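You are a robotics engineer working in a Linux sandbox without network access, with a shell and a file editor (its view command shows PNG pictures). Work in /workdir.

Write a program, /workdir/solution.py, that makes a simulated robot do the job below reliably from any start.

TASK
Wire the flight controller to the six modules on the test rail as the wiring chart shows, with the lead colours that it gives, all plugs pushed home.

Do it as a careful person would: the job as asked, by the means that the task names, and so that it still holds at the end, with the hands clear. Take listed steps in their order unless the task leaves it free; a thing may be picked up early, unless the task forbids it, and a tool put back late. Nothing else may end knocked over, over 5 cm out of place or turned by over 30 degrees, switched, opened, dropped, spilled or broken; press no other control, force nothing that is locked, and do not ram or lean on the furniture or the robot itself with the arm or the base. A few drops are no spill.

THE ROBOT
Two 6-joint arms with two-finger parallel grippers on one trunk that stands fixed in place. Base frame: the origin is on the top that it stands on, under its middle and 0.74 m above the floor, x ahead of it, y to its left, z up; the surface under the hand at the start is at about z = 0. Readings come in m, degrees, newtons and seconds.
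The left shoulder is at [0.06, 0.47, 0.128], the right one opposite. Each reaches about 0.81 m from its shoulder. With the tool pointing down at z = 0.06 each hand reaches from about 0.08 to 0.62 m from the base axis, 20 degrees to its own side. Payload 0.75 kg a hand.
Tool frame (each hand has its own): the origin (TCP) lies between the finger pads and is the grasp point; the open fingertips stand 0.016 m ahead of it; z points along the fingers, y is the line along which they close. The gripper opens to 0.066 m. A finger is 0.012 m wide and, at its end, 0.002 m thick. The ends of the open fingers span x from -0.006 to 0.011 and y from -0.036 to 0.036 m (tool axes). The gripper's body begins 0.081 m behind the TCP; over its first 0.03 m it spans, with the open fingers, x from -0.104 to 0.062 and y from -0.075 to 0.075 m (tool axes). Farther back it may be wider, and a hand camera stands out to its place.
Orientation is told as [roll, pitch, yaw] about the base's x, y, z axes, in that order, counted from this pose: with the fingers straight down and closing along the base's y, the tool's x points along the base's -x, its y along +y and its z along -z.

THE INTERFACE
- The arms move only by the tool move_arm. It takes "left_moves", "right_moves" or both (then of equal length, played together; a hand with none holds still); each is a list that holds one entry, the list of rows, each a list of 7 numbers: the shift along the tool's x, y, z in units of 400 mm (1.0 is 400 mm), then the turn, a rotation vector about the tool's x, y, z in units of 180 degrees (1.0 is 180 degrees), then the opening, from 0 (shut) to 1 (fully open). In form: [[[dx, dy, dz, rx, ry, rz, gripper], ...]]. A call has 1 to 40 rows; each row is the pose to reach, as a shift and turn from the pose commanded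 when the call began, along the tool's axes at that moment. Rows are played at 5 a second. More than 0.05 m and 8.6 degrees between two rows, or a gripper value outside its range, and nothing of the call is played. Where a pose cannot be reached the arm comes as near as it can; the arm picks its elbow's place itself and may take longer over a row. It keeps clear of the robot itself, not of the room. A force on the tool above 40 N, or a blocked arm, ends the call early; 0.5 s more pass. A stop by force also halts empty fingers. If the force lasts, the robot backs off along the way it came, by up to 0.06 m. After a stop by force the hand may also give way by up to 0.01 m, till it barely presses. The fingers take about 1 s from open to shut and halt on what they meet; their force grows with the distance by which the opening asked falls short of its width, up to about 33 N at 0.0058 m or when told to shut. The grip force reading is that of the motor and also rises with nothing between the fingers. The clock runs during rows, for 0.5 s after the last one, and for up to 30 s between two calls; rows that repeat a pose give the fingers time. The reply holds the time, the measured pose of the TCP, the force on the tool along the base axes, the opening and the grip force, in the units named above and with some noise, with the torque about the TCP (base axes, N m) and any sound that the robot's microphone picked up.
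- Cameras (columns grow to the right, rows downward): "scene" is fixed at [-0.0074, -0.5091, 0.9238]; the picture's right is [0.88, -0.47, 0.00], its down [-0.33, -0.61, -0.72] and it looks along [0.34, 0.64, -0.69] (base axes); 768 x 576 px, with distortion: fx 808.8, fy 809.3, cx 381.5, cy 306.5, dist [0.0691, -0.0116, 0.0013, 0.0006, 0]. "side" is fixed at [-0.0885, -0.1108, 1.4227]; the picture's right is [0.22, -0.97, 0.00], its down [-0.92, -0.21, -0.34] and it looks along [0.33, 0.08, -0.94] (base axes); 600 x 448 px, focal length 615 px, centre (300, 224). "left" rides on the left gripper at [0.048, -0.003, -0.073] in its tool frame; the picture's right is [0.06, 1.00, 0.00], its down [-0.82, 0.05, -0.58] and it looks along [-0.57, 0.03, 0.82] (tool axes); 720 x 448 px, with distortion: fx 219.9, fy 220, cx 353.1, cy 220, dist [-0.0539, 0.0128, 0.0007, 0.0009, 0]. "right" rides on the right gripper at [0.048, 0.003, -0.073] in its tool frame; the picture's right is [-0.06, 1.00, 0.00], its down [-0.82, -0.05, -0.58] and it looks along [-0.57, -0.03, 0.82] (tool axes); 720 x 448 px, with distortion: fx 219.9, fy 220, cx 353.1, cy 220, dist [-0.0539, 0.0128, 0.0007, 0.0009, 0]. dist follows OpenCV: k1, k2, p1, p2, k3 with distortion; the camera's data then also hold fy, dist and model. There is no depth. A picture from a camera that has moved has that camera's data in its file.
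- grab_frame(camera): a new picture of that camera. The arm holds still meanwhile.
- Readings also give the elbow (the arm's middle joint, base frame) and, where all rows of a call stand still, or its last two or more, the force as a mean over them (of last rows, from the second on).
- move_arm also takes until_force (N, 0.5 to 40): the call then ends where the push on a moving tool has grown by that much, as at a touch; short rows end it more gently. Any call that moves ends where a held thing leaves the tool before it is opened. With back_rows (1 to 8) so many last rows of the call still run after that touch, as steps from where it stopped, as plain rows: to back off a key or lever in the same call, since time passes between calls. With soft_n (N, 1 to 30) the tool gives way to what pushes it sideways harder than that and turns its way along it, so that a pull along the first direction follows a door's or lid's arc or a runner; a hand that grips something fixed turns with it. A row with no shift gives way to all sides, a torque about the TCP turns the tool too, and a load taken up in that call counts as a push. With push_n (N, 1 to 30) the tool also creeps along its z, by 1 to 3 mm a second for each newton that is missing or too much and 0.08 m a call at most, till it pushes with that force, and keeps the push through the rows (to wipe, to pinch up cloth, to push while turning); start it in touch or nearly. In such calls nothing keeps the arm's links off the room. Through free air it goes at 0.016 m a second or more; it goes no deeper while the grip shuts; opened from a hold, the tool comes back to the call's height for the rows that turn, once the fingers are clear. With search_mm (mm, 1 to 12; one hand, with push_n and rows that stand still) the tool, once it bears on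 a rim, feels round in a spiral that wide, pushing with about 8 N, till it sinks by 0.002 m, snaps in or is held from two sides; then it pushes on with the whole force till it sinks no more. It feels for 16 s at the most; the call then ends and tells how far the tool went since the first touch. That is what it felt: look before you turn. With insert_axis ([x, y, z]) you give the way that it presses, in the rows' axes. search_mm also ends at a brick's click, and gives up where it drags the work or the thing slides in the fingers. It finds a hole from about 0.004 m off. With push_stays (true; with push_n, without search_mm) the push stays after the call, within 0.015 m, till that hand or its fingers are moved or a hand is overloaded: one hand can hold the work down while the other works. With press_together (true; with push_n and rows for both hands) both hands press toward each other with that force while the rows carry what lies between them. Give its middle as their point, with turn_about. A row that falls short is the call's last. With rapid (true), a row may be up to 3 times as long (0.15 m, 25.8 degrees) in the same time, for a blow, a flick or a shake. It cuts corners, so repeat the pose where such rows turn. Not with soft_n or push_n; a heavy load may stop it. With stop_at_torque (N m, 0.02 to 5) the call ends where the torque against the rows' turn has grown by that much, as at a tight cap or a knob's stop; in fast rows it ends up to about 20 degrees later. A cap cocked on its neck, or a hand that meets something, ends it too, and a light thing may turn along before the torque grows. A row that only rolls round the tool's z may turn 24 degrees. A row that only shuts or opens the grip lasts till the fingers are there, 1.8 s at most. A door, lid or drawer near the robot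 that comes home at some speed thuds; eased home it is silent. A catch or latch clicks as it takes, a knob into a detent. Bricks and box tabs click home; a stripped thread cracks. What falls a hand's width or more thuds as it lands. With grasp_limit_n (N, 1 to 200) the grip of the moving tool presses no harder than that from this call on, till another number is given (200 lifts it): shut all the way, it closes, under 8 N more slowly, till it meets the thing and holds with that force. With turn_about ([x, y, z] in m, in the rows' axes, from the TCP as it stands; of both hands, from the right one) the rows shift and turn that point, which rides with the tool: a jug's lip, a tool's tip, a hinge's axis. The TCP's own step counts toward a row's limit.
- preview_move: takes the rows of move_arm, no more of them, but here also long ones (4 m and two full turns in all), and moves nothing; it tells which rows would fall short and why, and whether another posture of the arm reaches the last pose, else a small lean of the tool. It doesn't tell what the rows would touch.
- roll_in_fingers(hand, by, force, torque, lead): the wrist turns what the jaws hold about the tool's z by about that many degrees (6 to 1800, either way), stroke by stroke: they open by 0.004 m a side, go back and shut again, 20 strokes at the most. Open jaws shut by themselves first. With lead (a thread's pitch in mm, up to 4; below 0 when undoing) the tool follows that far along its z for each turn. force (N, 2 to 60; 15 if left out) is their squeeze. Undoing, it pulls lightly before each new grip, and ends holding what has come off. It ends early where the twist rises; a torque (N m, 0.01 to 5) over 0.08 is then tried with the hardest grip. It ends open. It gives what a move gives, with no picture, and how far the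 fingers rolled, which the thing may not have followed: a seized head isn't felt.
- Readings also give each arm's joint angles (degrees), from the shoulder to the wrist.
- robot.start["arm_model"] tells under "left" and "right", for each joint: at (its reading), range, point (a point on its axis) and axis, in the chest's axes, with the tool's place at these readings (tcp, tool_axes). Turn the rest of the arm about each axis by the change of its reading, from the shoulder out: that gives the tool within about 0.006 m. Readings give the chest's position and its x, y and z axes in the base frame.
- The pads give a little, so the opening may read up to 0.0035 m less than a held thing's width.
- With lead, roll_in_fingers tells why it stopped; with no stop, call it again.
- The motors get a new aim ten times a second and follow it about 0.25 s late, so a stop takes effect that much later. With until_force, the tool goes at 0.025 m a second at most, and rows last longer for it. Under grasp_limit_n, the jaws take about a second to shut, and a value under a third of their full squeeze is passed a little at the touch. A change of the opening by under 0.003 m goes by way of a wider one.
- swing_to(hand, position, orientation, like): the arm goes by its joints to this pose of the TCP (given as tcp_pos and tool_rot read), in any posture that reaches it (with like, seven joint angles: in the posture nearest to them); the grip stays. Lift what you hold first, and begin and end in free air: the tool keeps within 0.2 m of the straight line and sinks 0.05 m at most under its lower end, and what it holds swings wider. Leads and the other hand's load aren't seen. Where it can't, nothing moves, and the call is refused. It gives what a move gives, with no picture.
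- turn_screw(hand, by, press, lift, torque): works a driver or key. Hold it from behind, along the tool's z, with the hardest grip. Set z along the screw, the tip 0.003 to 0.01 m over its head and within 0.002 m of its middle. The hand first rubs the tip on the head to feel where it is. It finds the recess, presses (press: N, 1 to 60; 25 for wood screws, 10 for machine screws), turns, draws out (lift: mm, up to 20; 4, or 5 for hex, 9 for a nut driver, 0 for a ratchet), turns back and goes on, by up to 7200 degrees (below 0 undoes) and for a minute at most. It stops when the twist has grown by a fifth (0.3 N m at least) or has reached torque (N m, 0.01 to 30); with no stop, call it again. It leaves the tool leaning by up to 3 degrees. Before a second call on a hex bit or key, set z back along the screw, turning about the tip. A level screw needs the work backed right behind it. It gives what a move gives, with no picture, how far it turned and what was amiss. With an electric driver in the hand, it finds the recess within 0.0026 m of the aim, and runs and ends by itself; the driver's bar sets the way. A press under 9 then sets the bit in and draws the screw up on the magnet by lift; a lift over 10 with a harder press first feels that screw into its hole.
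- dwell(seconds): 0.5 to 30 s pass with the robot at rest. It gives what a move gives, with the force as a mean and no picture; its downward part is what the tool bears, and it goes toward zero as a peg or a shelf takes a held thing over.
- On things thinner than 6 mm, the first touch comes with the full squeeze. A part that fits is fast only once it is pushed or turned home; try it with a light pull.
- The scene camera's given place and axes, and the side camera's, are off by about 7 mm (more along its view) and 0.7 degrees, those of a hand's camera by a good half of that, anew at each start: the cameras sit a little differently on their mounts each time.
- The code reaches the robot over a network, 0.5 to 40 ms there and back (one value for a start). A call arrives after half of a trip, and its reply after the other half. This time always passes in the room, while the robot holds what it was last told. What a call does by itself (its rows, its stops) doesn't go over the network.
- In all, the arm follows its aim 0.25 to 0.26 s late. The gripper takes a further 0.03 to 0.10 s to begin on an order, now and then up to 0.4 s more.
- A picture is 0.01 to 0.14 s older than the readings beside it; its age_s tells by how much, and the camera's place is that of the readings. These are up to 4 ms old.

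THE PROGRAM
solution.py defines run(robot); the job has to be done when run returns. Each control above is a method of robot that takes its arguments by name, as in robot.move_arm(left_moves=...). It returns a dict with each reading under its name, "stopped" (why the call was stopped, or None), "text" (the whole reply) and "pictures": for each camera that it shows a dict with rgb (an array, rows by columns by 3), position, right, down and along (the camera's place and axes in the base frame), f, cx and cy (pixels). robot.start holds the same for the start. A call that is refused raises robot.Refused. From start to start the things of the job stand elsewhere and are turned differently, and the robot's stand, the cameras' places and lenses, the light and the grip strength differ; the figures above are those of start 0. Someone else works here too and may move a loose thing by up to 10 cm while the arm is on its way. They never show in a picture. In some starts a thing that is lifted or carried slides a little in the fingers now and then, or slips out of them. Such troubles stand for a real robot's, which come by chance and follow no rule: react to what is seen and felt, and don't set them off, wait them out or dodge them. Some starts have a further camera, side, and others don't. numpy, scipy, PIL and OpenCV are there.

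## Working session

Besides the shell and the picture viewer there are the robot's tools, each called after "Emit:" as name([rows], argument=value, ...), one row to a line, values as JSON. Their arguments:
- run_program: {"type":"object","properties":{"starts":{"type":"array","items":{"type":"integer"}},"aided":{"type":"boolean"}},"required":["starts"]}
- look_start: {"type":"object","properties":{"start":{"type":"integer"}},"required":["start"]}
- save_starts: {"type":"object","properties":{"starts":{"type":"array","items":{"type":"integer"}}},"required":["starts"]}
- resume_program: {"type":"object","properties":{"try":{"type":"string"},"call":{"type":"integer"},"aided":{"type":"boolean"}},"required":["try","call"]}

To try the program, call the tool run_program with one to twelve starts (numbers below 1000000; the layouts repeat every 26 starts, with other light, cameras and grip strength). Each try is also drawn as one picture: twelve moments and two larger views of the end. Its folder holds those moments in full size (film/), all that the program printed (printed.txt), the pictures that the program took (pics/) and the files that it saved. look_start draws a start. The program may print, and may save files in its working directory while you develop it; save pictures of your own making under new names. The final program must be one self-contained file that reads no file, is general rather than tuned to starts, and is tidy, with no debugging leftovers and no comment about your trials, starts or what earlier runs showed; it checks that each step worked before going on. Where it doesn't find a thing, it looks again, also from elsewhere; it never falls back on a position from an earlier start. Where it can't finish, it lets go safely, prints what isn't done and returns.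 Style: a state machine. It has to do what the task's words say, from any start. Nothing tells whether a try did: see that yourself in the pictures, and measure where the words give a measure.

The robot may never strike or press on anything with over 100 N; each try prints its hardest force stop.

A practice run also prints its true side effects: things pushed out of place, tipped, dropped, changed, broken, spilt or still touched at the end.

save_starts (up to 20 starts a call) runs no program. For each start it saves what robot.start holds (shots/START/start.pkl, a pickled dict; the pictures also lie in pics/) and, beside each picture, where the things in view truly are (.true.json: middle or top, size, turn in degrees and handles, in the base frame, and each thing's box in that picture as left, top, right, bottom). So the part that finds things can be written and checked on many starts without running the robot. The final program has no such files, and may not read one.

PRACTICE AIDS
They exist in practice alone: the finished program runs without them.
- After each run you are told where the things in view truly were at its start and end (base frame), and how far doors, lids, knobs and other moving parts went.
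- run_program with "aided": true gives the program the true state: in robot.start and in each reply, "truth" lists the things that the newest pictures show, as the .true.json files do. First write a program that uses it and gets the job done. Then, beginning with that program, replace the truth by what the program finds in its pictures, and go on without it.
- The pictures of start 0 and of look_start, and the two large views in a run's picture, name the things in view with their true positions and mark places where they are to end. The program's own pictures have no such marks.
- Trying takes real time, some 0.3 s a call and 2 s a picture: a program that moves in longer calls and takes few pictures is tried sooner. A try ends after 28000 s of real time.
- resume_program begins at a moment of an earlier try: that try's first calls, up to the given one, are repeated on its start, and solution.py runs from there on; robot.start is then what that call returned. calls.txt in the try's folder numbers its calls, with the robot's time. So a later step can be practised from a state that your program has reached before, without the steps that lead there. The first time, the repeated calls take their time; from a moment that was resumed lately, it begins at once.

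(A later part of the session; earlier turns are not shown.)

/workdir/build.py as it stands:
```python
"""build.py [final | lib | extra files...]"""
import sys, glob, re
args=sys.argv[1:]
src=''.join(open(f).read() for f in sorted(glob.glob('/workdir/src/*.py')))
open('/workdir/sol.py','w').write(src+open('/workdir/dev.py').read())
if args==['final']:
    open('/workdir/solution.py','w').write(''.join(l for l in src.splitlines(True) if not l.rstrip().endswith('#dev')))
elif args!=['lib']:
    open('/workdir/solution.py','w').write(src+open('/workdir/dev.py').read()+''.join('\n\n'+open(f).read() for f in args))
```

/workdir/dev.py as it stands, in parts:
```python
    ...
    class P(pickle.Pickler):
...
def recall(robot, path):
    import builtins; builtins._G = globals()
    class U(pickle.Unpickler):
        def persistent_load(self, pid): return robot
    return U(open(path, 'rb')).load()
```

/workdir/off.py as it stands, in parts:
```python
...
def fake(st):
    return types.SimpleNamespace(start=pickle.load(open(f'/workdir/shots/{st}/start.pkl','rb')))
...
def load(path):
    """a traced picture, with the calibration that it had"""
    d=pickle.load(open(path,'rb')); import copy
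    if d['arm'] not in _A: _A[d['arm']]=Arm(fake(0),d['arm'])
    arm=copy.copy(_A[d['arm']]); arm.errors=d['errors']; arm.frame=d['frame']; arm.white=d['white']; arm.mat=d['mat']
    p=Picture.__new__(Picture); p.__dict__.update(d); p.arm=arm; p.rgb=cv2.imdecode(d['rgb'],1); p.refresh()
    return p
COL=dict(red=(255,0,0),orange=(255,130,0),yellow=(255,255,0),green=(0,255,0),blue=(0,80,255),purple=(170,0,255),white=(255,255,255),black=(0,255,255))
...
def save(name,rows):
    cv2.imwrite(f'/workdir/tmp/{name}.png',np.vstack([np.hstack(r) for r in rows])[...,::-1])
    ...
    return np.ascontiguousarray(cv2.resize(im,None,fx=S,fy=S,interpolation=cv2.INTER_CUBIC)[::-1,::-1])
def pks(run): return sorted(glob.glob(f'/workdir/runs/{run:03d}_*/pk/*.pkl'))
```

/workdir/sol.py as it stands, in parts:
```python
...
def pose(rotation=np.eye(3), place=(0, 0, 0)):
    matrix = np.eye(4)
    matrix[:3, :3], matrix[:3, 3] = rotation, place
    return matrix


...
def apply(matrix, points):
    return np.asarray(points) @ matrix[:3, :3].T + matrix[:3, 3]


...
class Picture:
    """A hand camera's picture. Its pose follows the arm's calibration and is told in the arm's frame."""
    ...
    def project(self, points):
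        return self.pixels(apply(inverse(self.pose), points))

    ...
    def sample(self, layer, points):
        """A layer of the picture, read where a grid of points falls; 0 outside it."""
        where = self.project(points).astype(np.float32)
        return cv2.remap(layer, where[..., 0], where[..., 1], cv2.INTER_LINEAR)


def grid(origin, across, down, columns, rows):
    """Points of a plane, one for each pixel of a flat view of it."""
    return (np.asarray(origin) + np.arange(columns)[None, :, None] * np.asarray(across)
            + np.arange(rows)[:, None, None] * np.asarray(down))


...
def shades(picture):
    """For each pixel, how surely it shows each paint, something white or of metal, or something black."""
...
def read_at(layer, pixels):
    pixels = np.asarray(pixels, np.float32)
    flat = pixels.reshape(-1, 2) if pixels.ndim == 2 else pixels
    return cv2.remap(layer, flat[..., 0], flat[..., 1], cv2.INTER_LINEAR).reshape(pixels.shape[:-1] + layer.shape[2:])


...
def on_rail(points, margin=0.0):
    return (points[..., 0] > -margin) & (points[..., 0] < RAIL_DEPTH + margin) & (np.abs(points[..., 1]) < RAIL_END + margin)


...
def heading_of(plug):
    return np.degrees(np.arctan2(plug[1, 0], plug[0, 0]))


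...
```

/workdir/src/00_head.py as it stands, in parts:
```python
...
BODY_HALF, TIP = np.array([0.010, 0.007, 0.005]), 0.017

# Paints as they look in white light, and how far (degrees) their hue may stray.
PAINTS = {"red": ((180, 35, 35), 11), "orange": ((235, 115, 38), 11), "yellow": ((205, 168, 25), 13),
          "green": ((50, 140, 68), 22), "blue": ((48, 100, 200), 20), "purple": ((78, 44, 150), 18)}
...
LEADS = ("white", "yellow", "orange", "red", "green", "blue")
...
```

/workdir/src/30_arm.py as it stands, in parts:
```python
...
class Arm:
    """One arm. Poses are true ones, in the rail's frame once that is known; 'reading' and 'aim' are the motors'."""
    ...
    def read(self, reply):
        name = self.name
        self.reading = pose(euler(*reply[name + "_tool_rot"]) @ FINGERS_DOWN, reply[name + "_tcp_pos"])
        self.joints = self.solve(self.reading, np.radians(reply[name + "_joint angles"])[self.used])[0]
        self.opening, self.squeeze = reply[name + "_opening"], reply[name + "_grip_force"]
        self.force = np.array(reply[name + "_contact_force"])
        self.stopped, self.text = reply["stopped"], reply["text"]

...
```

```bash
cd /workdir; grep '^#' runs/014_start20/log.txt; echo; grep -v ' mv \| pic \|loose\|^==' runs/014_start11/log.txt | cut -c1-170; grep '==' runs/014_start11/log.txt | tail -1
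```

```text
# calibrate left 8 pics 1381 obs med 0.127 dq [-0.   -0.2  -0.58 -2.41 -1.13 -0.37  0.03 -0.04  0.03] [ -0.9  -1.4 -10.9]
# controller 0.8199860453605652 [0.48146412 0.19926405 0.008     ]
# calibrate left 17 pics 2926 obs med 0.176 dq [-0.   -0.23 -0.57 -2.42 -1.14 -0.43  0.08  0.02 -0.04] [ -0.4  -0.6 -10.3]
# rail left 44 sightings 44 good rms [0.21 0.24] frame [ 0.4833  0.1995  0.0073 -0.0044 -0.0146  0.0134]
# colours [1.021875   0.99509805 0.9827586 ] (-0.077510625+0.025829019j)
# calibrate right 7 pics 748 obs med 0.124 dq [-0.    0.21  0.22  1.92  0.68  5.36 -0.12 -0.3   0.07] [-1.2 -0.  -2.1]
# controller 0.6328870058059692 [ 0.46028944  0.1658459  -0.001     ]
# calibrate right 13 pics 2007 obs med 0.153 dq [ 0.    0.3   0.16  1.97  0.62  5.28 -0.07 -0.31  0.04] [-0.7 -0.6 -1.6]
# calibrate right 20 pics 3323 obs med 0.173 dq [ 0.    0.2   0.2   1.97  0.61  5.3  -0.06 -0.31  0.05] [-0.9 -0.2 -1.7]
# controller 0.6083040833473206 [ 0.46072478  0.16727884 -0.001     ]
# calibrate right 26 pics 4258 obs med 0.195 dq [ 0.    0.1   0.24  1.95  0.61  5.44 -0.09 -0.24 -0.04] [-1.  -0.4 -1.8]

# calibrate left 8 pics 1190 obs med 0.157 dq [-0.    0.22  0.2  -0.09 -3.02  2.46  0.42  0.2  -0.  ] [ 8.7 -1.7  0.8]
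# controller 0.845273494720459 [ 0.48252046  0.19620257 -0.003     ]
# calibrate left 17 pics 2596 obs med 0.225 dq [-0.    0.05  0.2  -0.06 -3.05  2.41  0.27  0.22  0.05] [ 5.4 -2.9  1.6]
# rail left 47 sightings 46 good rms [0.65 0.47] frame [ 0.4816  0.1927  0.0002 -0.0003 -0.0004  0.0004]
# colours [1.0044643 0.992163  1.0029325] (-0.07293892+0.020842344j)
# calibrate right 7 pics 926 obs med 0.132 dq [-0.    0.2   0.21 -2.25 -0.35  3.35  0.07 -0.07  0.12] [1.8 1.1 1.2]
# controller 0.7021201848983765 [ 0.4867219   0.19135984 -0.005     ]
# calibrate right 13 pics 2218 obs med 0.185 dq [-0.    0.19  0.24 -2.26 -0.37  3.29  0.09 -0.11  0.19] [1.  1.8 0.1]
# rail right 25 sightings 25 good rms [0.48 0.26] frame [ 0.4793  0.1856  0.0019  0.0054  0.0039 -0.0121]
# colours [0.9230769 1.0044297 1.0707965] (-0.078810066+0.021797528j)
# band [array([  130,   151,    69,   213, 13857], dtype=int32)]
# pair [0 1 3 4 5 2] [0.06 0.04 0.01 0.06 0.   0.  ]
# pair [3 1 5 2 0 4] [0.03 0.05 0.03 0.01 0.   0.11]
# {'white': (0, 9), 'yellow': (1, 7), 'red': (2, 11), 'green': (3, 8), 'blue': (4, 6), 'orange': (5, 10)}
# choose blue [-36.9  73.    4. ] [ -0.6  -1.1 -27.8] 6 4.7 ('left', 20)
# close [-37.3  72.8   4.4] [ -0.5   0.5 -27.7] 0.98
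# miss [-0.2 -1.   0.2]
# held [ 0.5  0.4 13.9] [180.  -21.4 180. ] 0.95
# held [-0.2  0.7 15.3] [ 179.7  -20.  -179.4] 0.96
# tip [-2.6  0.3 -0.1]
# in [ 8.1  0.1 -2. ] True
# choose blue [-58.8  35.4   3.9] [  1.2   0.2 -47.9] 4 3.0 ('left', 20)
# close [-58.8  35.2   4.2] [  0.9   0.3 -48.2] 0.98
# miss [-0.2 -0.4  0.5]
# held [ 0.2  0.8 15.1] [ 179.9  -20.6 -179.7] 0.97
# held [ 0.5  0.7 16.8] [ 179.9  -19.9 -179.7] 0.97
# tip [-2.2  0.3 -0.1]
# in [ 7.6 -0.4 -0.9] True
# choose orange [-36.5 147.3   4.5] [-0.8 -0.7 -6.7] 10 4.8 ('left', 20)
# close [-37.3 147.5   5.2] [-0.1  1.  -6.9] 0.97
# miss [-0.6 -0.2 -0.7]
# held [ 1.9  0.6 15.7] [-180.   -21.3  179.8] 0.96
# held [ 1.9  0.  15.7] [180.  -21.3 180. ] 0.0
# choose orange [-32.3  70.1   4.3] [  5.8  -0.6 -26.3] 10 4.7 ('left', 20)
# close [-33.   69.9   4.8] [ -0.3   0.9 -26.2] 0.97
# miss [0.8 0.5 0.2]
# held [-0.3  0.7 14.6] [ 179.8  -21.4 -179.9] 0.95
# held [-0.4  0.5 14.5] [ 179.9  -20.8 -179.7] 0.96
# tip [-4.6 -0.1  0.4]
# in [ 4.  -6.6 -5.4] False
# held [ 0.6  0.4 11.8] [-180.    11.4 -179.5] 0.92
# tip [ 8.6 65.3 37.2]
# tip [ 1.5 64.9 15.4]
# tip [ 4.  65.  18.5]
# tip [ 1.3 64.2 13.3]
# in [ 0.1 55.6 27.1] False
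# held [ 0.5  0.7 13.8] [-180.    16.4 -179.9] 1.0
# tip [-32.7  36.6  48.1]
# tip [-33.6  37.2  40.3]
# tip [-32.3  38.   45.8]
# tip [-33.3  37.8  44.6]
# in [-47.   25.   43.1] False
# held [-0.4  0.6 15.5] [180.   18.1 179.9] 0.98
# choose orange [-27.7  78.5   5.1] [ 2.7  4.3 38.2] 5 5.3 ('left', 20)
# close [-28.8  77.3   6. ] [-0.5  6.  37.9] 0.95
# miss [-1.4  1.9  0.1]
# held [-0.   0.2 15.8] [-179.9  -23.9  179.8] 0.93
# held [ 0.3  0.4 16.3] [-179.9  -23.8  179.7] 0.96
# tip [-3.5 -0.9  0.3]
# in [ 2.5 -3.2 -1. ] False
# held [ 1.8  0.6 13.6] [180.   -3.5 179.7] 0.98
# tip [ 1.  -0.1  0.8]
# in [ 5.7 -0.6  0.7] True
# choose orange [ -90.7 -188.3   -0.5] [ -8.9  -2.2 -32.9] 10 4.3 ('right', 20)
# close [ -93.1 -187.6    5.5] [ -0.1   4.7 -24.8] 0.96
# miss [-0.1  0.4  0.7]
# held [ 0.1  0.3 14.4] [ 180.   -24.2 -179.7] 0.96
# held [-0.2  0.2 14.7] [ 179.9  -22.8 -179.7] 0.97
# tip [-1.5 -0.1  0. ]
# in [ 7.8  1.  -3.3] True
# choose green [-115.   244.9    4.3] [ -0.7   1.5 -16.6] 8 5.9 ('left', 20)
# close [-114.4  244.4    3.2] [  0.4  -0.7 -18.3] 0.98
# miss [-1.2  2.  -0.4]
# held [ 3.6  0.7 14.9] [-180.  -21. -180.] 0.94
# held [ 3.6  0.3 14.8] [-179.9  -20.7 -179.9] 0.99
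# tip [-1.9  0.6  0.1]
# in [ 7.4 -0.6 -0.4] True
# choose green [-81.6 180.4   3.9] [-3.2 -1.9 47.5] 3 3.4 ('left', 20)
# close [-82.6 179.4   4.6] [-0.5  0.4 47.5] 0.95
# miss [-1.5  1.4 -2. ]
# SETBACK the fingers hold 0.0221
# choose white [-119.8 -144.5    4.2] [ 0.6  1.  12.3] 9 6.2 ('left', 20)
# close [-120.7 -144.7    4.8] [-0.5  0.4 12.3] 0.79
# miss [ 1.5 -1.3  1.4]
# held [-1.7  0.5 12.7] [ 179.9  -20.6 -179.6] 0.68
# choose red [-114.5    3.3    4. ] [ 7.1 -0.9  4.6] 11 5.4 ('left', 28)
# close [-114.8    2.8    4.4] [-0.5 -0.   4.7] 0.97
# miss [-0.3  0.6 -0.6]
# held [ 1.1  0.5 18.1] [ 179.9  -28.2 -179.9] 0.85
# held [ 0.9  0.5 18.6] [ 179.9  -27.8 -179.9] 0.97
# tip [ -4.1   0.5 -16.2]
# tip [ -6.3   4.3 -16.4]
# tip [-7.4  4.8 32.1]
# tip [-4.3  2.1 -0.2]
# in [-11.   -1.1   6.1] False
# held [ 0.2  0.1 18.9] [-179.8  -25.5  180. ] 0.94
# tip [-7.5  4.2 -8.2]
# tip [-7.1  5.4 -1.7]
# tip [ -8.6   8.9 -15.7]
# tip [ -9.9  11.2 -18.1]
# in [-17.3  -2.8  14.4] False
# held [ 0.6  0.6 19.9] [ 179.9  -26.6 -179.8] 0.94
# tip [ -7.6   7.9 -17.2]
# tip [-7.2  3.9  2. ]
# tip [-5.2  5.4  1.2]
# tip [ -7.4   7.6 -15.9]
# in [-13.8  -1.9  12.4] False
# held [ 0.7  0.5 19.6] [ 179.9  -26.9 -179.7] 0.91
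# choose red [ -84.7 -244.8    2.7] [  0.2   0.4 -15.4] 11 5.3 ('right', 20)
# close [ -85.1 -243.5    4. ] [  4.3   0.9 -14.6] 0.96
# miss [ 0.3 -0.7 -0.3]
# held [-0.2 -0.1 16.3] [ 179.9  -19.9 -179.4] 0.92
# held [-0.7  0.1 16.8] [-179.9  -19.3 -180. ] 0.97
# tip [-3.8  0.6  0.1]
# in [ 9.1  0.7 -3.4] True
# choose white [ -71.8 -166.9    4. ] [ 4.9  0.3 -9.3] 9 5.7 ('left', 20)
# close [ -73.  -166.6    5.2] [-0.5  1.  -9.7] 0.98
# miss [-0.4 -2.4  2. ]
# held [-2.5  0.7 14.4] [179.8 -16.1 180. ] 0.86
# held [-1.1  0.5 13.6] [-179.9  -20.9  179.8] 0.94
# tip [-3.1  0.7  0.2]
# in [ 6.4 -1.1 -1.7] True
# choose red [-64.    2.9   4.2] [ 3.  -1.4 42.2] 2 3.7 ('left', 20)
# close [-64.9   2.1   5. ] [-1.3  0.6 42.2] 0.81
# miss [-0.9  0.4 -1.6]
# held [ 2.6  0.4 16.1] [ 179.9  -20.6 -179.9] 0.77
# held [ 3.   0.6 16.1] [ 180.   -20.2 -180. ] 0.8
# tip [-2.4  0.1 -0.1]
# in [ 7.4 -0.1 -0.8] True
# choose white [-88.1 -74.6   4. ] [-4.5 -0.5 10.3] 0 3.6 ('left', 20)
# close [-89.3 -75.    5.1] [-0.9  1.1  9.8] 0.91
# miss [-1.4 -0.5 -0.6]
# held [ 2.5  0.6 13.2] [-180.   -14.4 -179.8] 0.74
# held [ 2.3  0.9 14. ] [ 180.   -13.6 -179.8] 0.94
# tip [-3.2 -1.2  0.5]
# tip [-2.4 -0.4  0.3]
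# in [ 7.1 -0.1 -0.2] True
# choose yellow [-142.4  -72.6    5.2] [ -6.3   2.1 -78.7] 7 5.8 ('left', 20)
# close [-142.2  -72.2    7.1] [-10.2  -0.2 -79.6] 0.97
# miss [-0.6 -0.5 -0.3]
# held [ 0.   0.9 16.7] [-179.8  -20.3 -179.7] 0.95
# held [-0.1  0.7 16.6] [-179.9  -19.2 -179.8] 0.97
# tip [-4.3 -0.6 -0.1]
# in [ 6.9  0.  -1.4] True
# choose yellow [-193.  -104.9    4.3] [ -1.9  -2.1 -99.7] 1 4.2 ('left', 20)
# close [-192.4 -105.2    5.4] [   0.    -1.2 -100. ] 0.97
# miss [ 0.6 -0.5 -0.2]
# held [-0.8  0.9 15. ] [ 179.8  -18.5 -180. ] 0.96
# held [-0.6  0.5 14.7] [ 179.9  -18.2 -179.7] 0.96
# tip [-1.2  0.6  0. ]
# in [ 6.9 -0.6 -0.6] True
== finish call 786 t 1608
```

View /workdir/runs/014_start11/film.png

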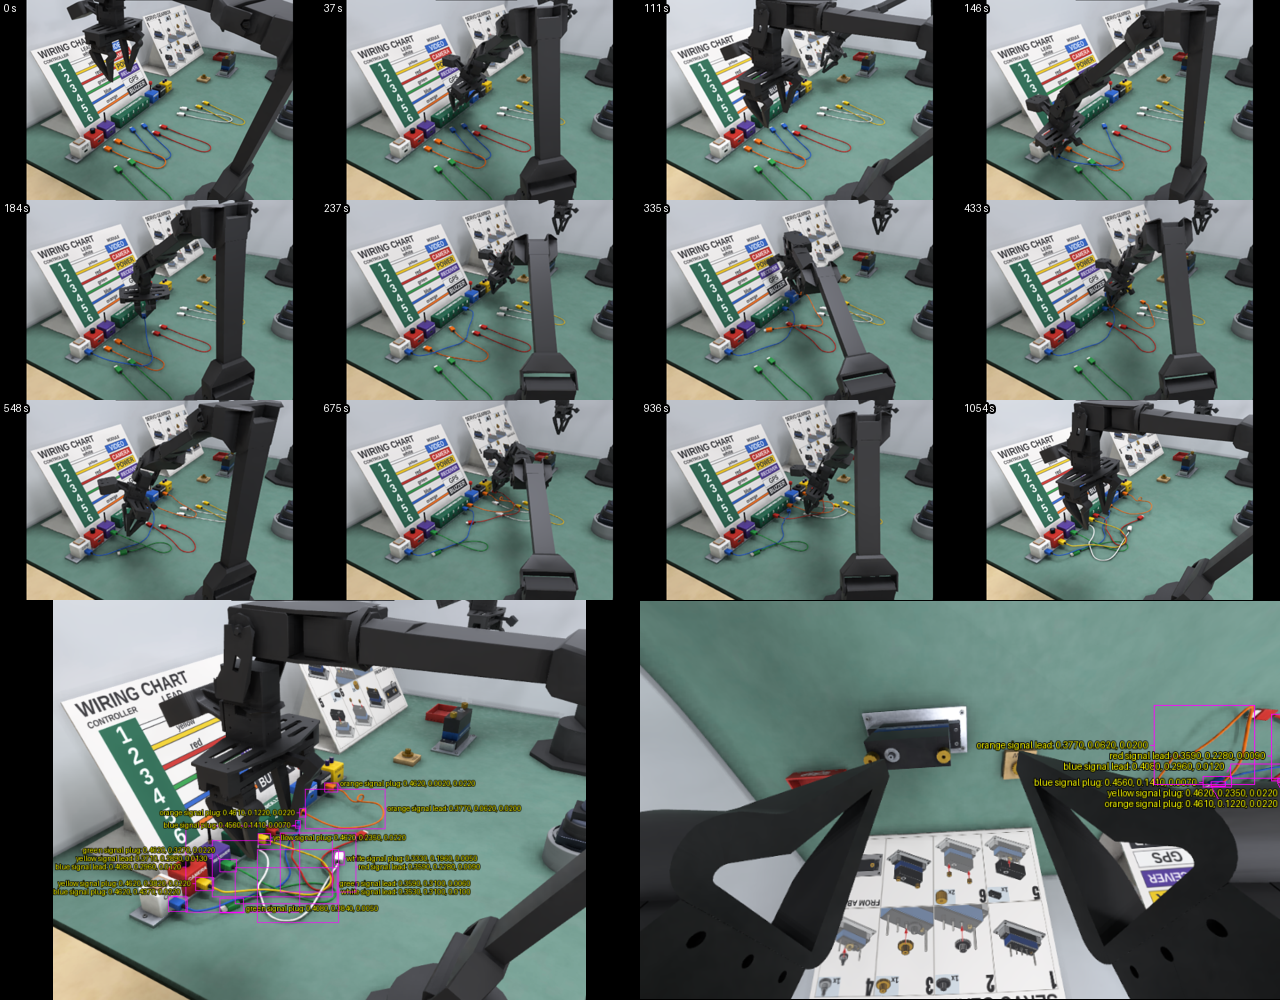

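```bash
cd /workdir && cat >> off.py <<'EOF'
def rundir(run,st=None): return glob.glob(f'/workdir/runs/{run:03d}_start{"*" if st is None else st}')[0]
def pk(run,st,n): return load(f'{rundir(run,st)}/pk/{n:04d}.pkl')
def states(run,st):
    return [(l.split()[1],int(l.split()[3]),float(l.split()[5])) for l in open(rundir(run,st)+'/log.txt') if l.startswith('==')]
def pics_after(run,st,call,n):
    fs=[f for f in sorted(glob.glob(rundir(run,st)+'/pk/*.pkl')) if int(f[-8:-4])>call][:n]
    return [load(f) for f in fs]
def top(pics,x0=0.05,x1=-0.25,y0=0.31,y1=-0.31,s=0.0013,z=0.005):
    pts=grid((x0,y0,z),(0,-s,0),(-s,0,0),int((y0-y1)/s),int((x0-x1)/s)); best=np.zeros(pts.shape[:2]); im=np.zeros(pts.shape,'u1')
    for p in pics:
        d=pts-p.pose[:3,3]; q=(p.sample(p.clear,pts)>0.99)*p.pose[2,3]/np.linalg.norm(d,axis=2)**2
        m=q>best; im[m]=p.sample(p.rgb,pts)[m]; best[m]=q[m]
    return (255*(im/255.)**0.8).astype('u1')
def label(im,t):
    im=np.ascontiguousarray(im); cv2.putText(im,str(t),(3,14),0,0.5,(255,255,0),1); return im
def sheet(name,ims,cols):
    ims=list(ims)
    while len(ims)%cols: ims.append(ims[0]*0)
    save(name,[ims[k:k+cols] for k in range(0,len(ims),cols)])
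EOF
python3 - <<'EOF'
from off import *
S=states(14,11); calls=[float(l.split()[1]) for l in open(rundir(14,11)+'/calls.txt')]
tot={}
for (n,c,t),(_,c2,t2) in zip(S,S[1:]):
    e=tot.setdefault(n,[0,0,0,0]); e[0]+=1; e[1]+=t2-t; e[2]+=calls[c2-1]-(calls[c-1] if c else 0); e[3]+=c2-c
for n,e in tot.items(): print(n,e[0],'real',round(e[1]/e[0],1),'sim',round(e[2]/e[0],1),'calls',round(e[3]/e[0],1))
sheet('a',[label(top(pics_after(14,11,c,4)),c) for n,c,t in S if n=='scan'][:-1],3)
EOF
```

```text
survey 1 real 176.0 sim 98.7 calls 62.0
scan 17 real 15.1 sim 9.6 calls 9.2
choose 17 real 1.0 sim 0.9 calls 0.1
inspect 16 real 7.1 sim 9.1 calls 4.0
grasp 16 real 12.5 sim 8.3 calls 9.2
carry 14 real 9.4 sim 4.3 calls 3.0
align 18 real 21.2 sim 12.2 calls 10.6
insert 18 real 16.5 sim 10.7 calls 5.6
lay_down 4 real 8.8 sim 5.8 calls 5.0
check 1 real 0.0 sim 0.0 calls 0.0
```

View /workdir/tmp/a.png

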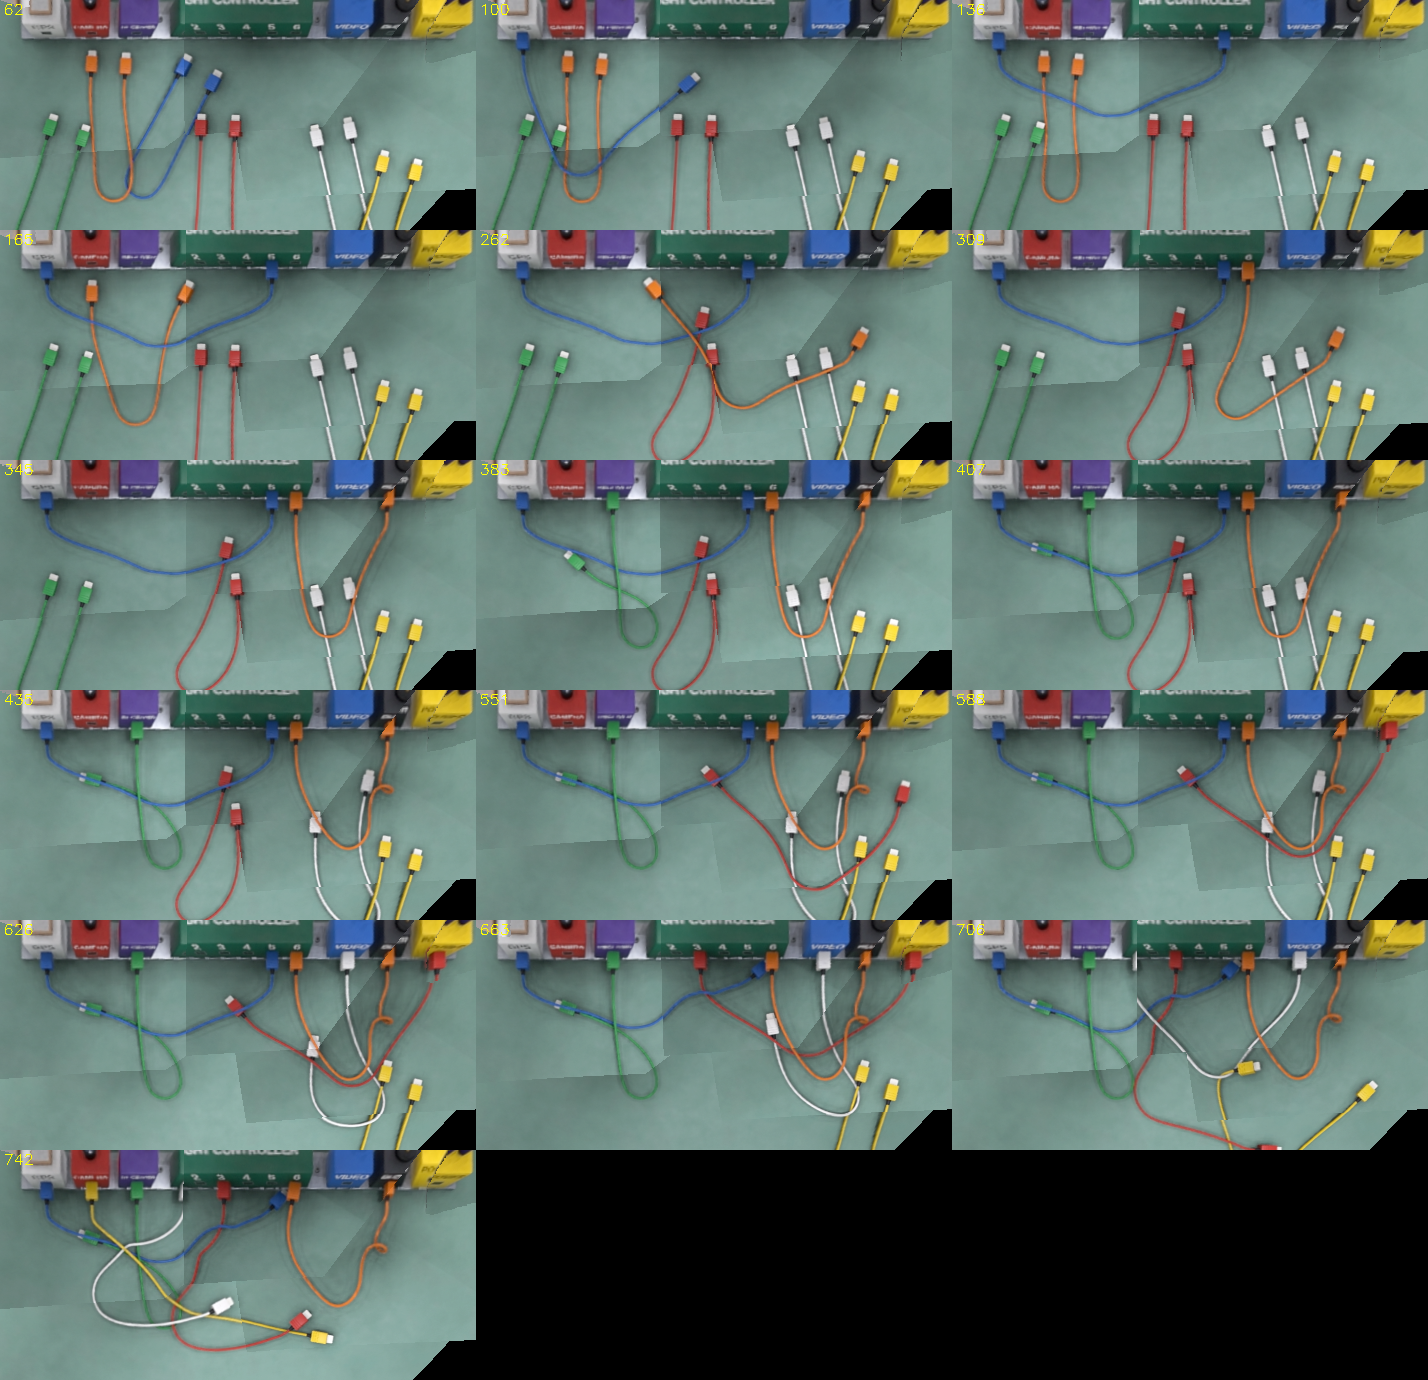

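```bash
cd /workdir && python3 - <<'EOF'
from off import *
ims=[]
for st in range(26):
    r=fake(st); P=r.start['pictures']; d=P.get('side',P['scene']); A=Arm(r,'left')
    p=Picture(A,d); p.clear=np.ones_like(p.clear)
    s=0.0018; pts=grid((0.60,0.53,0.003),(0,-s,0),(-s,0,0),int(0.70/s),int(0.58/s))
    ims.append(label(p.sample(p.rgb,pts),f"{st} {'side' if 'side' in P else ''}"))
sheet('a',ims[:12],4); sheet('b',ims[12:],4)
EOF
```

```text
(no output)
```

View /workdir/tmp/a.png

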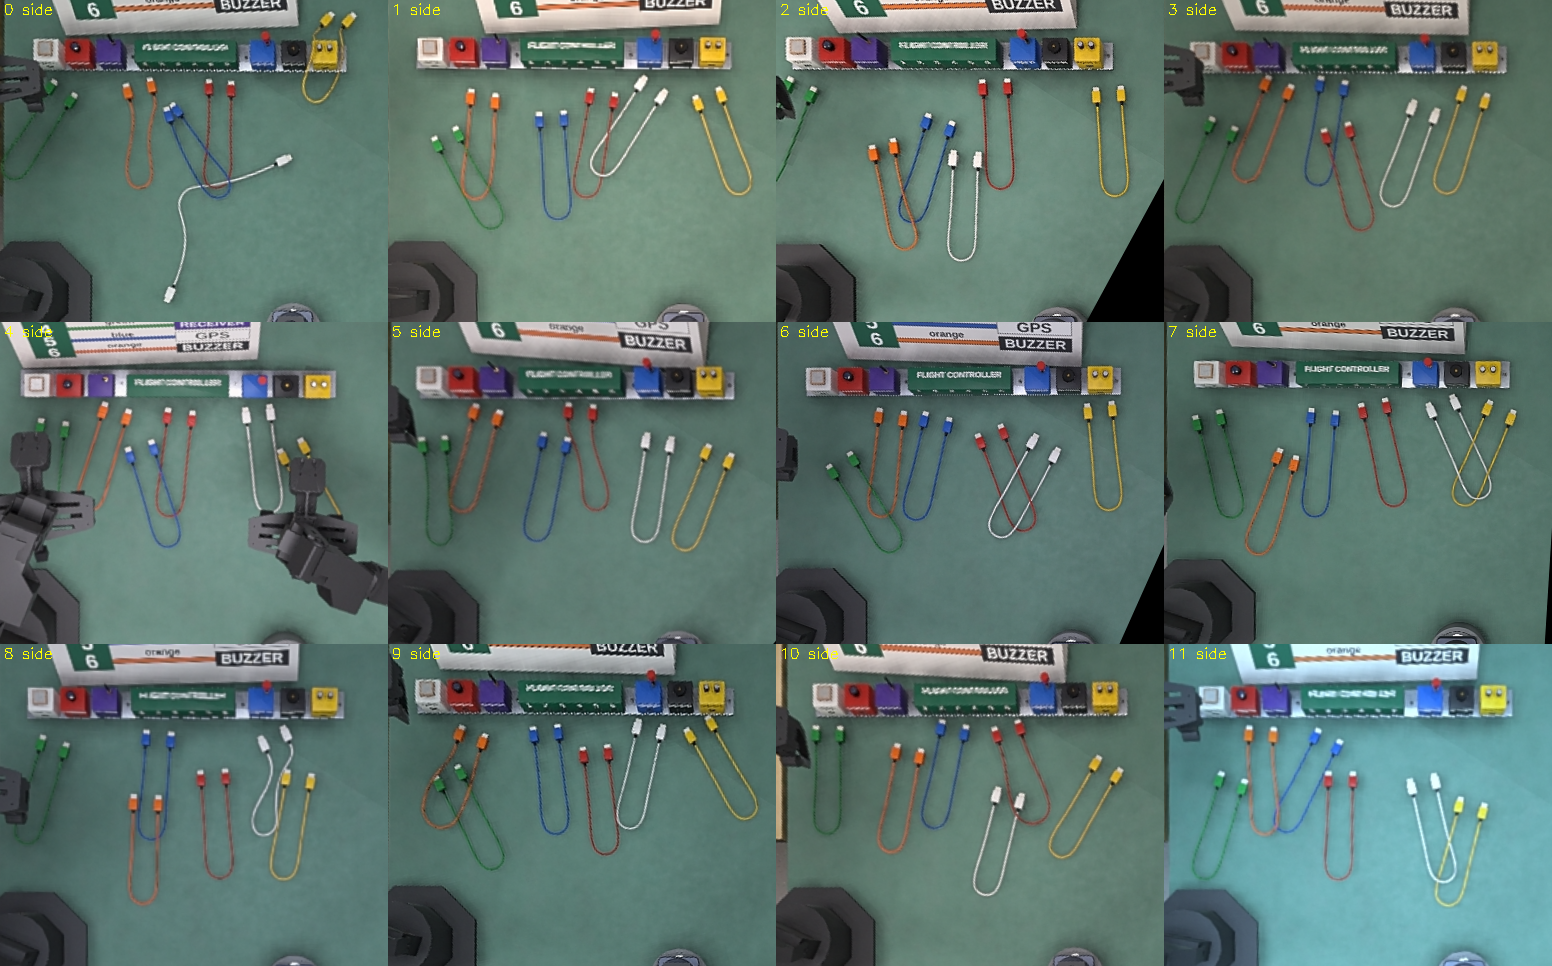

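View /workdir/tmp/b.png

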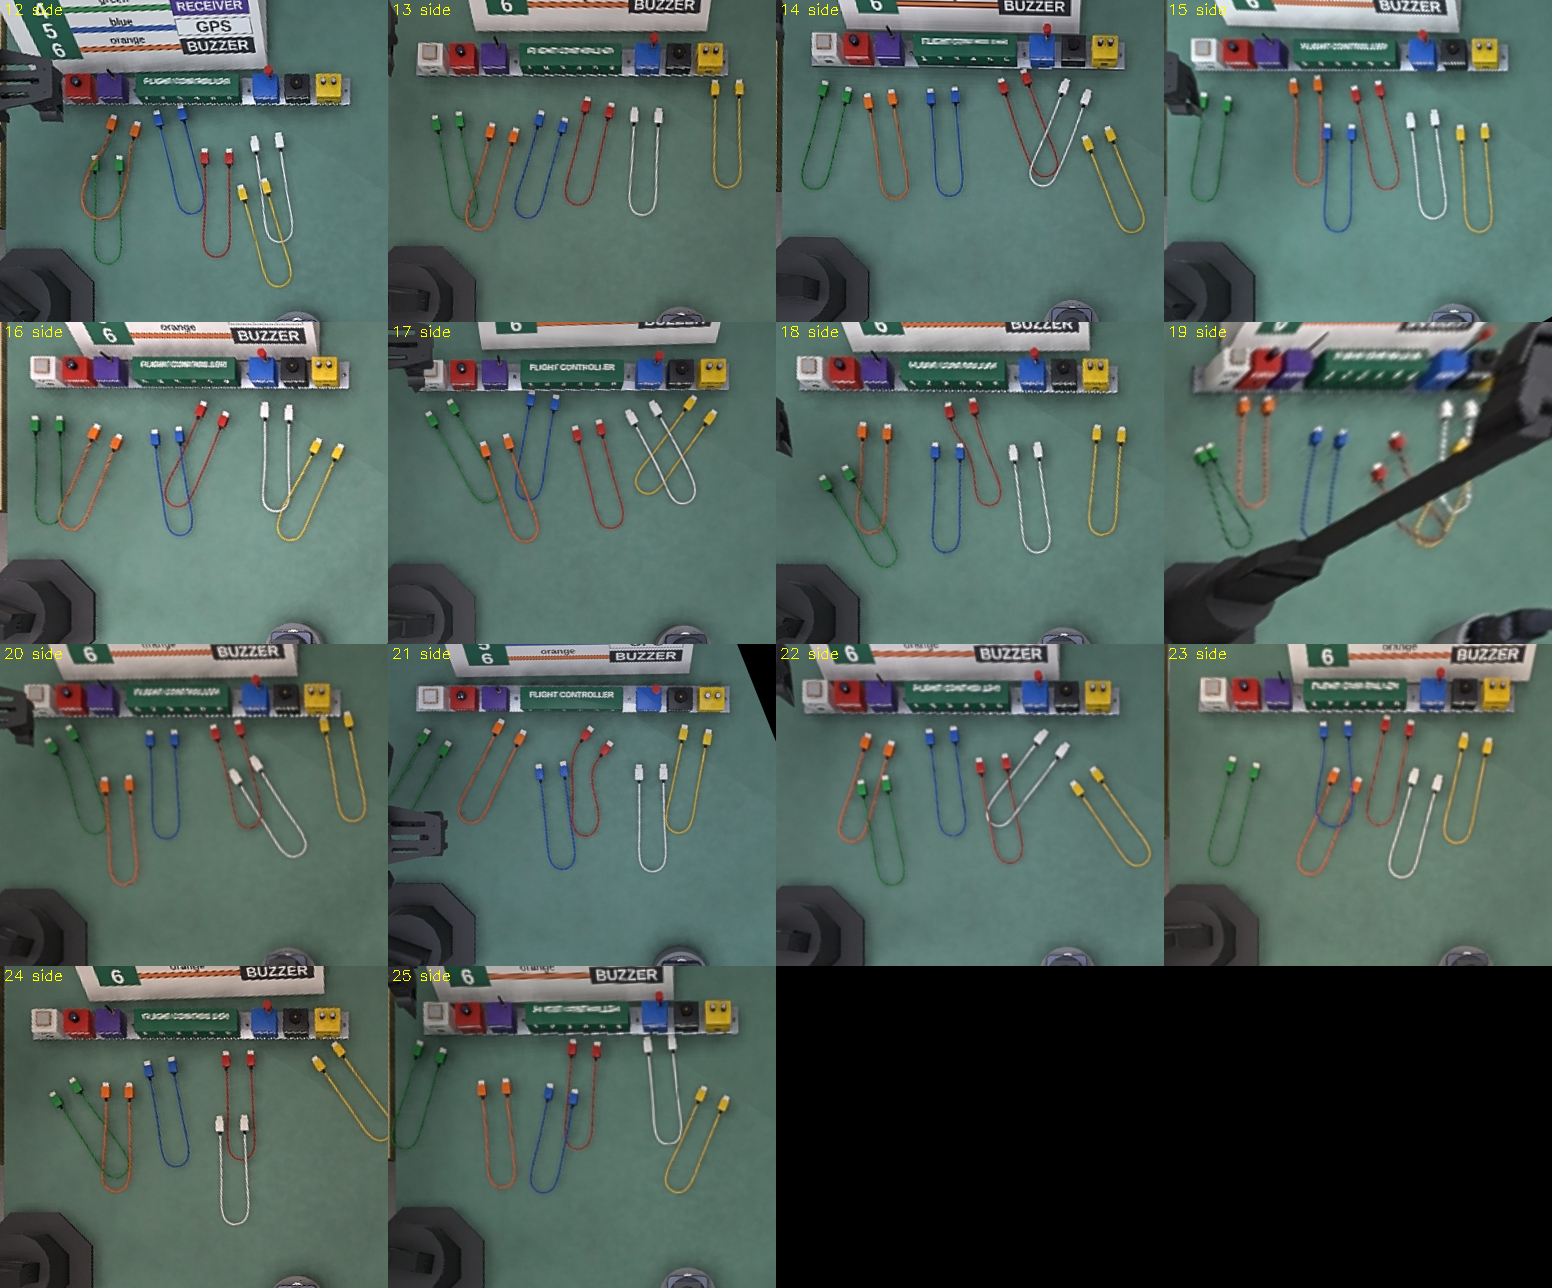

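```bash
cd /workdir && cat > src/62_cables.py <<'EOF'


# --------------------------------------------------------------------------- cables

class Plan:
    """The bench from above, put together from pictures: a layer for each lead's colour."""

    def __init__(self, pictures, middle, reach, size=0.001):
        self.corner, self.size = np.add(middle[:2], reach), size
        rows, columns = (2 * np.asarray(reach) / size).astype(int)
        points = grid((*self.corner, CABLE_RADIUS + 0.001), (0, -size, 0), (-size, 0, 0), columns, rows)
        total, layers = np.zeros((rows, columns), np.float32), np.zeros((len(LEADS), rows, columns), np.float32)
        for picture in pictures:
            where = picture.project(points).astype(np.float32)
            steepness = picture.pose[2, 3] / ((points - picture.pose[:3, 3]) ** 2).sum(2) / 4
            weight = (read_at(picture.clear, where) > 0.99) * steepness.astype(np.float32) ** 8
            total += weight
            layers += [weight * read_at(shades(picture)[colour], where) for colour in LEADS]
        self.seen = total > 0
        self.layers = dict(zip(LEADS, layers / np.maximum(total, 1e-30) * ~on_rail(points, 0.008)))

    def at(self, layer, points):
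        return read_at(layer, ((self.corner - np.asarray(points)[..., :2]) / self.size)[..., ::-1])

    def follow(self, colour, start, heading, length):
        """The likeliest course of a cable from a point on: a point for each step, and how plainly it shows there."""
        layer = cv2.GaussianBlur(self.layers[colour], (0, 0), 0.001 / self.size)
        turns = np.radians([-40, -25, -14, -6, 0, 6, 14, 25, 40])
        courses, headings, scores = np.array([[start[:2]]]), np.radians([heading]), np.zeros(1)
        for _ in range(int(length / CABLE_STEP)):
            angles = headings[:, None] + turns
            steps = CABLE_STEP * np.stack([np.cos(angles), np.sin(angles)], -1)
            ends = courses[:, -1, None] + steps
            gain = sum(np.minimum(self.at(layer, ends - share * steps), 0.7) for share in (0, 0.5)) / 1.4
            totals = (scores[:, None] + gain - 0.8 * turns ** 2).ravel()
            order = np.argsort(-totals)
            cells = np.c_[ends.reshape(-1, 2) / 0.0015, angles.ravel() / 0.15].round().astype(int) @ [1000003, 1009, 1]
            best = order[np.sort(np.unique(cells[order], return_index=True)[1])[:150]]
            courses = np.concatenate([courses[best // len(turns)], ends.reshape(-1, 1, 2)[best]], 1)
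            headings, scores = angles.ravel()[best], totals[best]
        return courses[0], self.at(layer, courses[0])
EOF
python3 - <<'EOF'
s=open('/workdir/src/00_head.py').read()
s=s.replace("\n# Paints as","CABLE_RADIUS, CABLE_LENGTH, CABLE_STEP = 0.00175, 0.34, 0.005\n\n# Paints as")
open('/workdir/src/00_head.py','w').write(s)
EOF
python3 build.py lib; cat > tmp/t_cab.py <<'EOF'
from off import *
ims=[]
for st,c in [(11,62),(11,262),(11,383),(11,551),(15,62),(15,states(14,15)[15][1])]:
    c=[cc for n,cc,t in states(14,st) if n=='scan' and cc>=c][0]
    P=pics_after(14,st,c,4); job=recall(None,f'{rundir(14,st)}/state/{[cc for n,cc,t in states(14,st) if n=="inspect" and cc>=c][0]:04d}_inspect.pkl')[0]
    for p in P: shades(p)
    t=time.time(); M=Plan(P,(-0.14,0),(0.16,0.32)); t1=time.time()
    im=np.clip(sum(M.layers[k][...,None]*np.array(COL[k]) for k in M.layers),0,255).astype('u1')//2
    for s in job.loose:
        course,v=M.follow(s.colour,apply(s.pose,(-TIP,0,0)),heading_of(s.pose)+180,0.36)
        for q in ((M.corner-course)/M.size)[:,::-1]: cv2.circle(im,tuple(np.round(q).astype(int).tolist()),1,COL[s.colour],-1)
        tw=[o for o in job.loose if o.colour==s.colour and o is not s]
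        if tw:
            d=np.linalg.norm(course-apply(tw[0].pose,(-TIP,0,0))[:2],axis=1); print(s.colour,d.argmin()*5,(d.min()*1000).round(),v[:d.argmin()+1].mean().round(2),end='; ')
    print(t1-t,time.time()-t1); ims.append(im)
sheet('a',ims,2)
EOF
python3 tmp/t_cab.py
```

```text
white 0 44.0 0.55; white 0 44.0 0.54; yellow 0 45.0 0.43; yellow 0 45.0 0.42; orange 345 1.0 0.75; orange 345 2.0 0.74; red 5 44.0 0.37; red 0 44.0 0.22; green 345 2.0 0.7; green 345 2.0 0.7; blue 345 1.0 0.71; blue 345 1.0 0.71; 0.3707103729248047 0.9150235652923584
white 0 44.0 0.0; white 0 44.0 0.56; yellow 5 44.0 0.6; yellow 0 44.0 0.42; orange 345 3.0 0.77; orange 345 1.0 0.76; red 345 2.0 0.49; red 345 2.0 0.48; green 345 0.0 0.7; green 345 2.0 0.7; 0.3595707416534424 0.7682657241821289
yellow 0 45.0 0.43; yellow 0 45.0 0.44; red 345 1.0 0.52; red 345 0.0 0.52; 0.3315768241882324 0.5002503395080566
white 345 1.0 0.71; white 345 1.0 0.7; yellow 0 42.0 0.42; yellow 5 40.0 0.05; red 345 2.0 0.67; red 345 1.0 0.67; 0.35398149490356445 0.48839402198791504
white 0 44.0 0.67; white 0 44.0 0.62; yellow 0 44.0 0.6; yellow 0 44.0 0.46; orange 345 0.0 0.72; orange 345 0.0 0.72; red 345 0.0 0.52; red 345 1.0 0.52; green 345 1.0 0.76; green 345 1.0 0.77; blue 0 44.0 0.47; blue 0 44.0 0.68; 0.38674378395080566 0.9497933387756348
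white 0 37.0 0.61; white 0 37.0 0.66; yellow 0 40.0 0.46; yellow 0 40.0 0.43; red 345 1.0 0.57; red 345 1.0 0.57; green 345 1.0 0.76; green 345 1.0 0.76; blue 10 18.0 0.75; blue 0 20.0 0.52; 0.3462705612182617 0.8448221683502197
```

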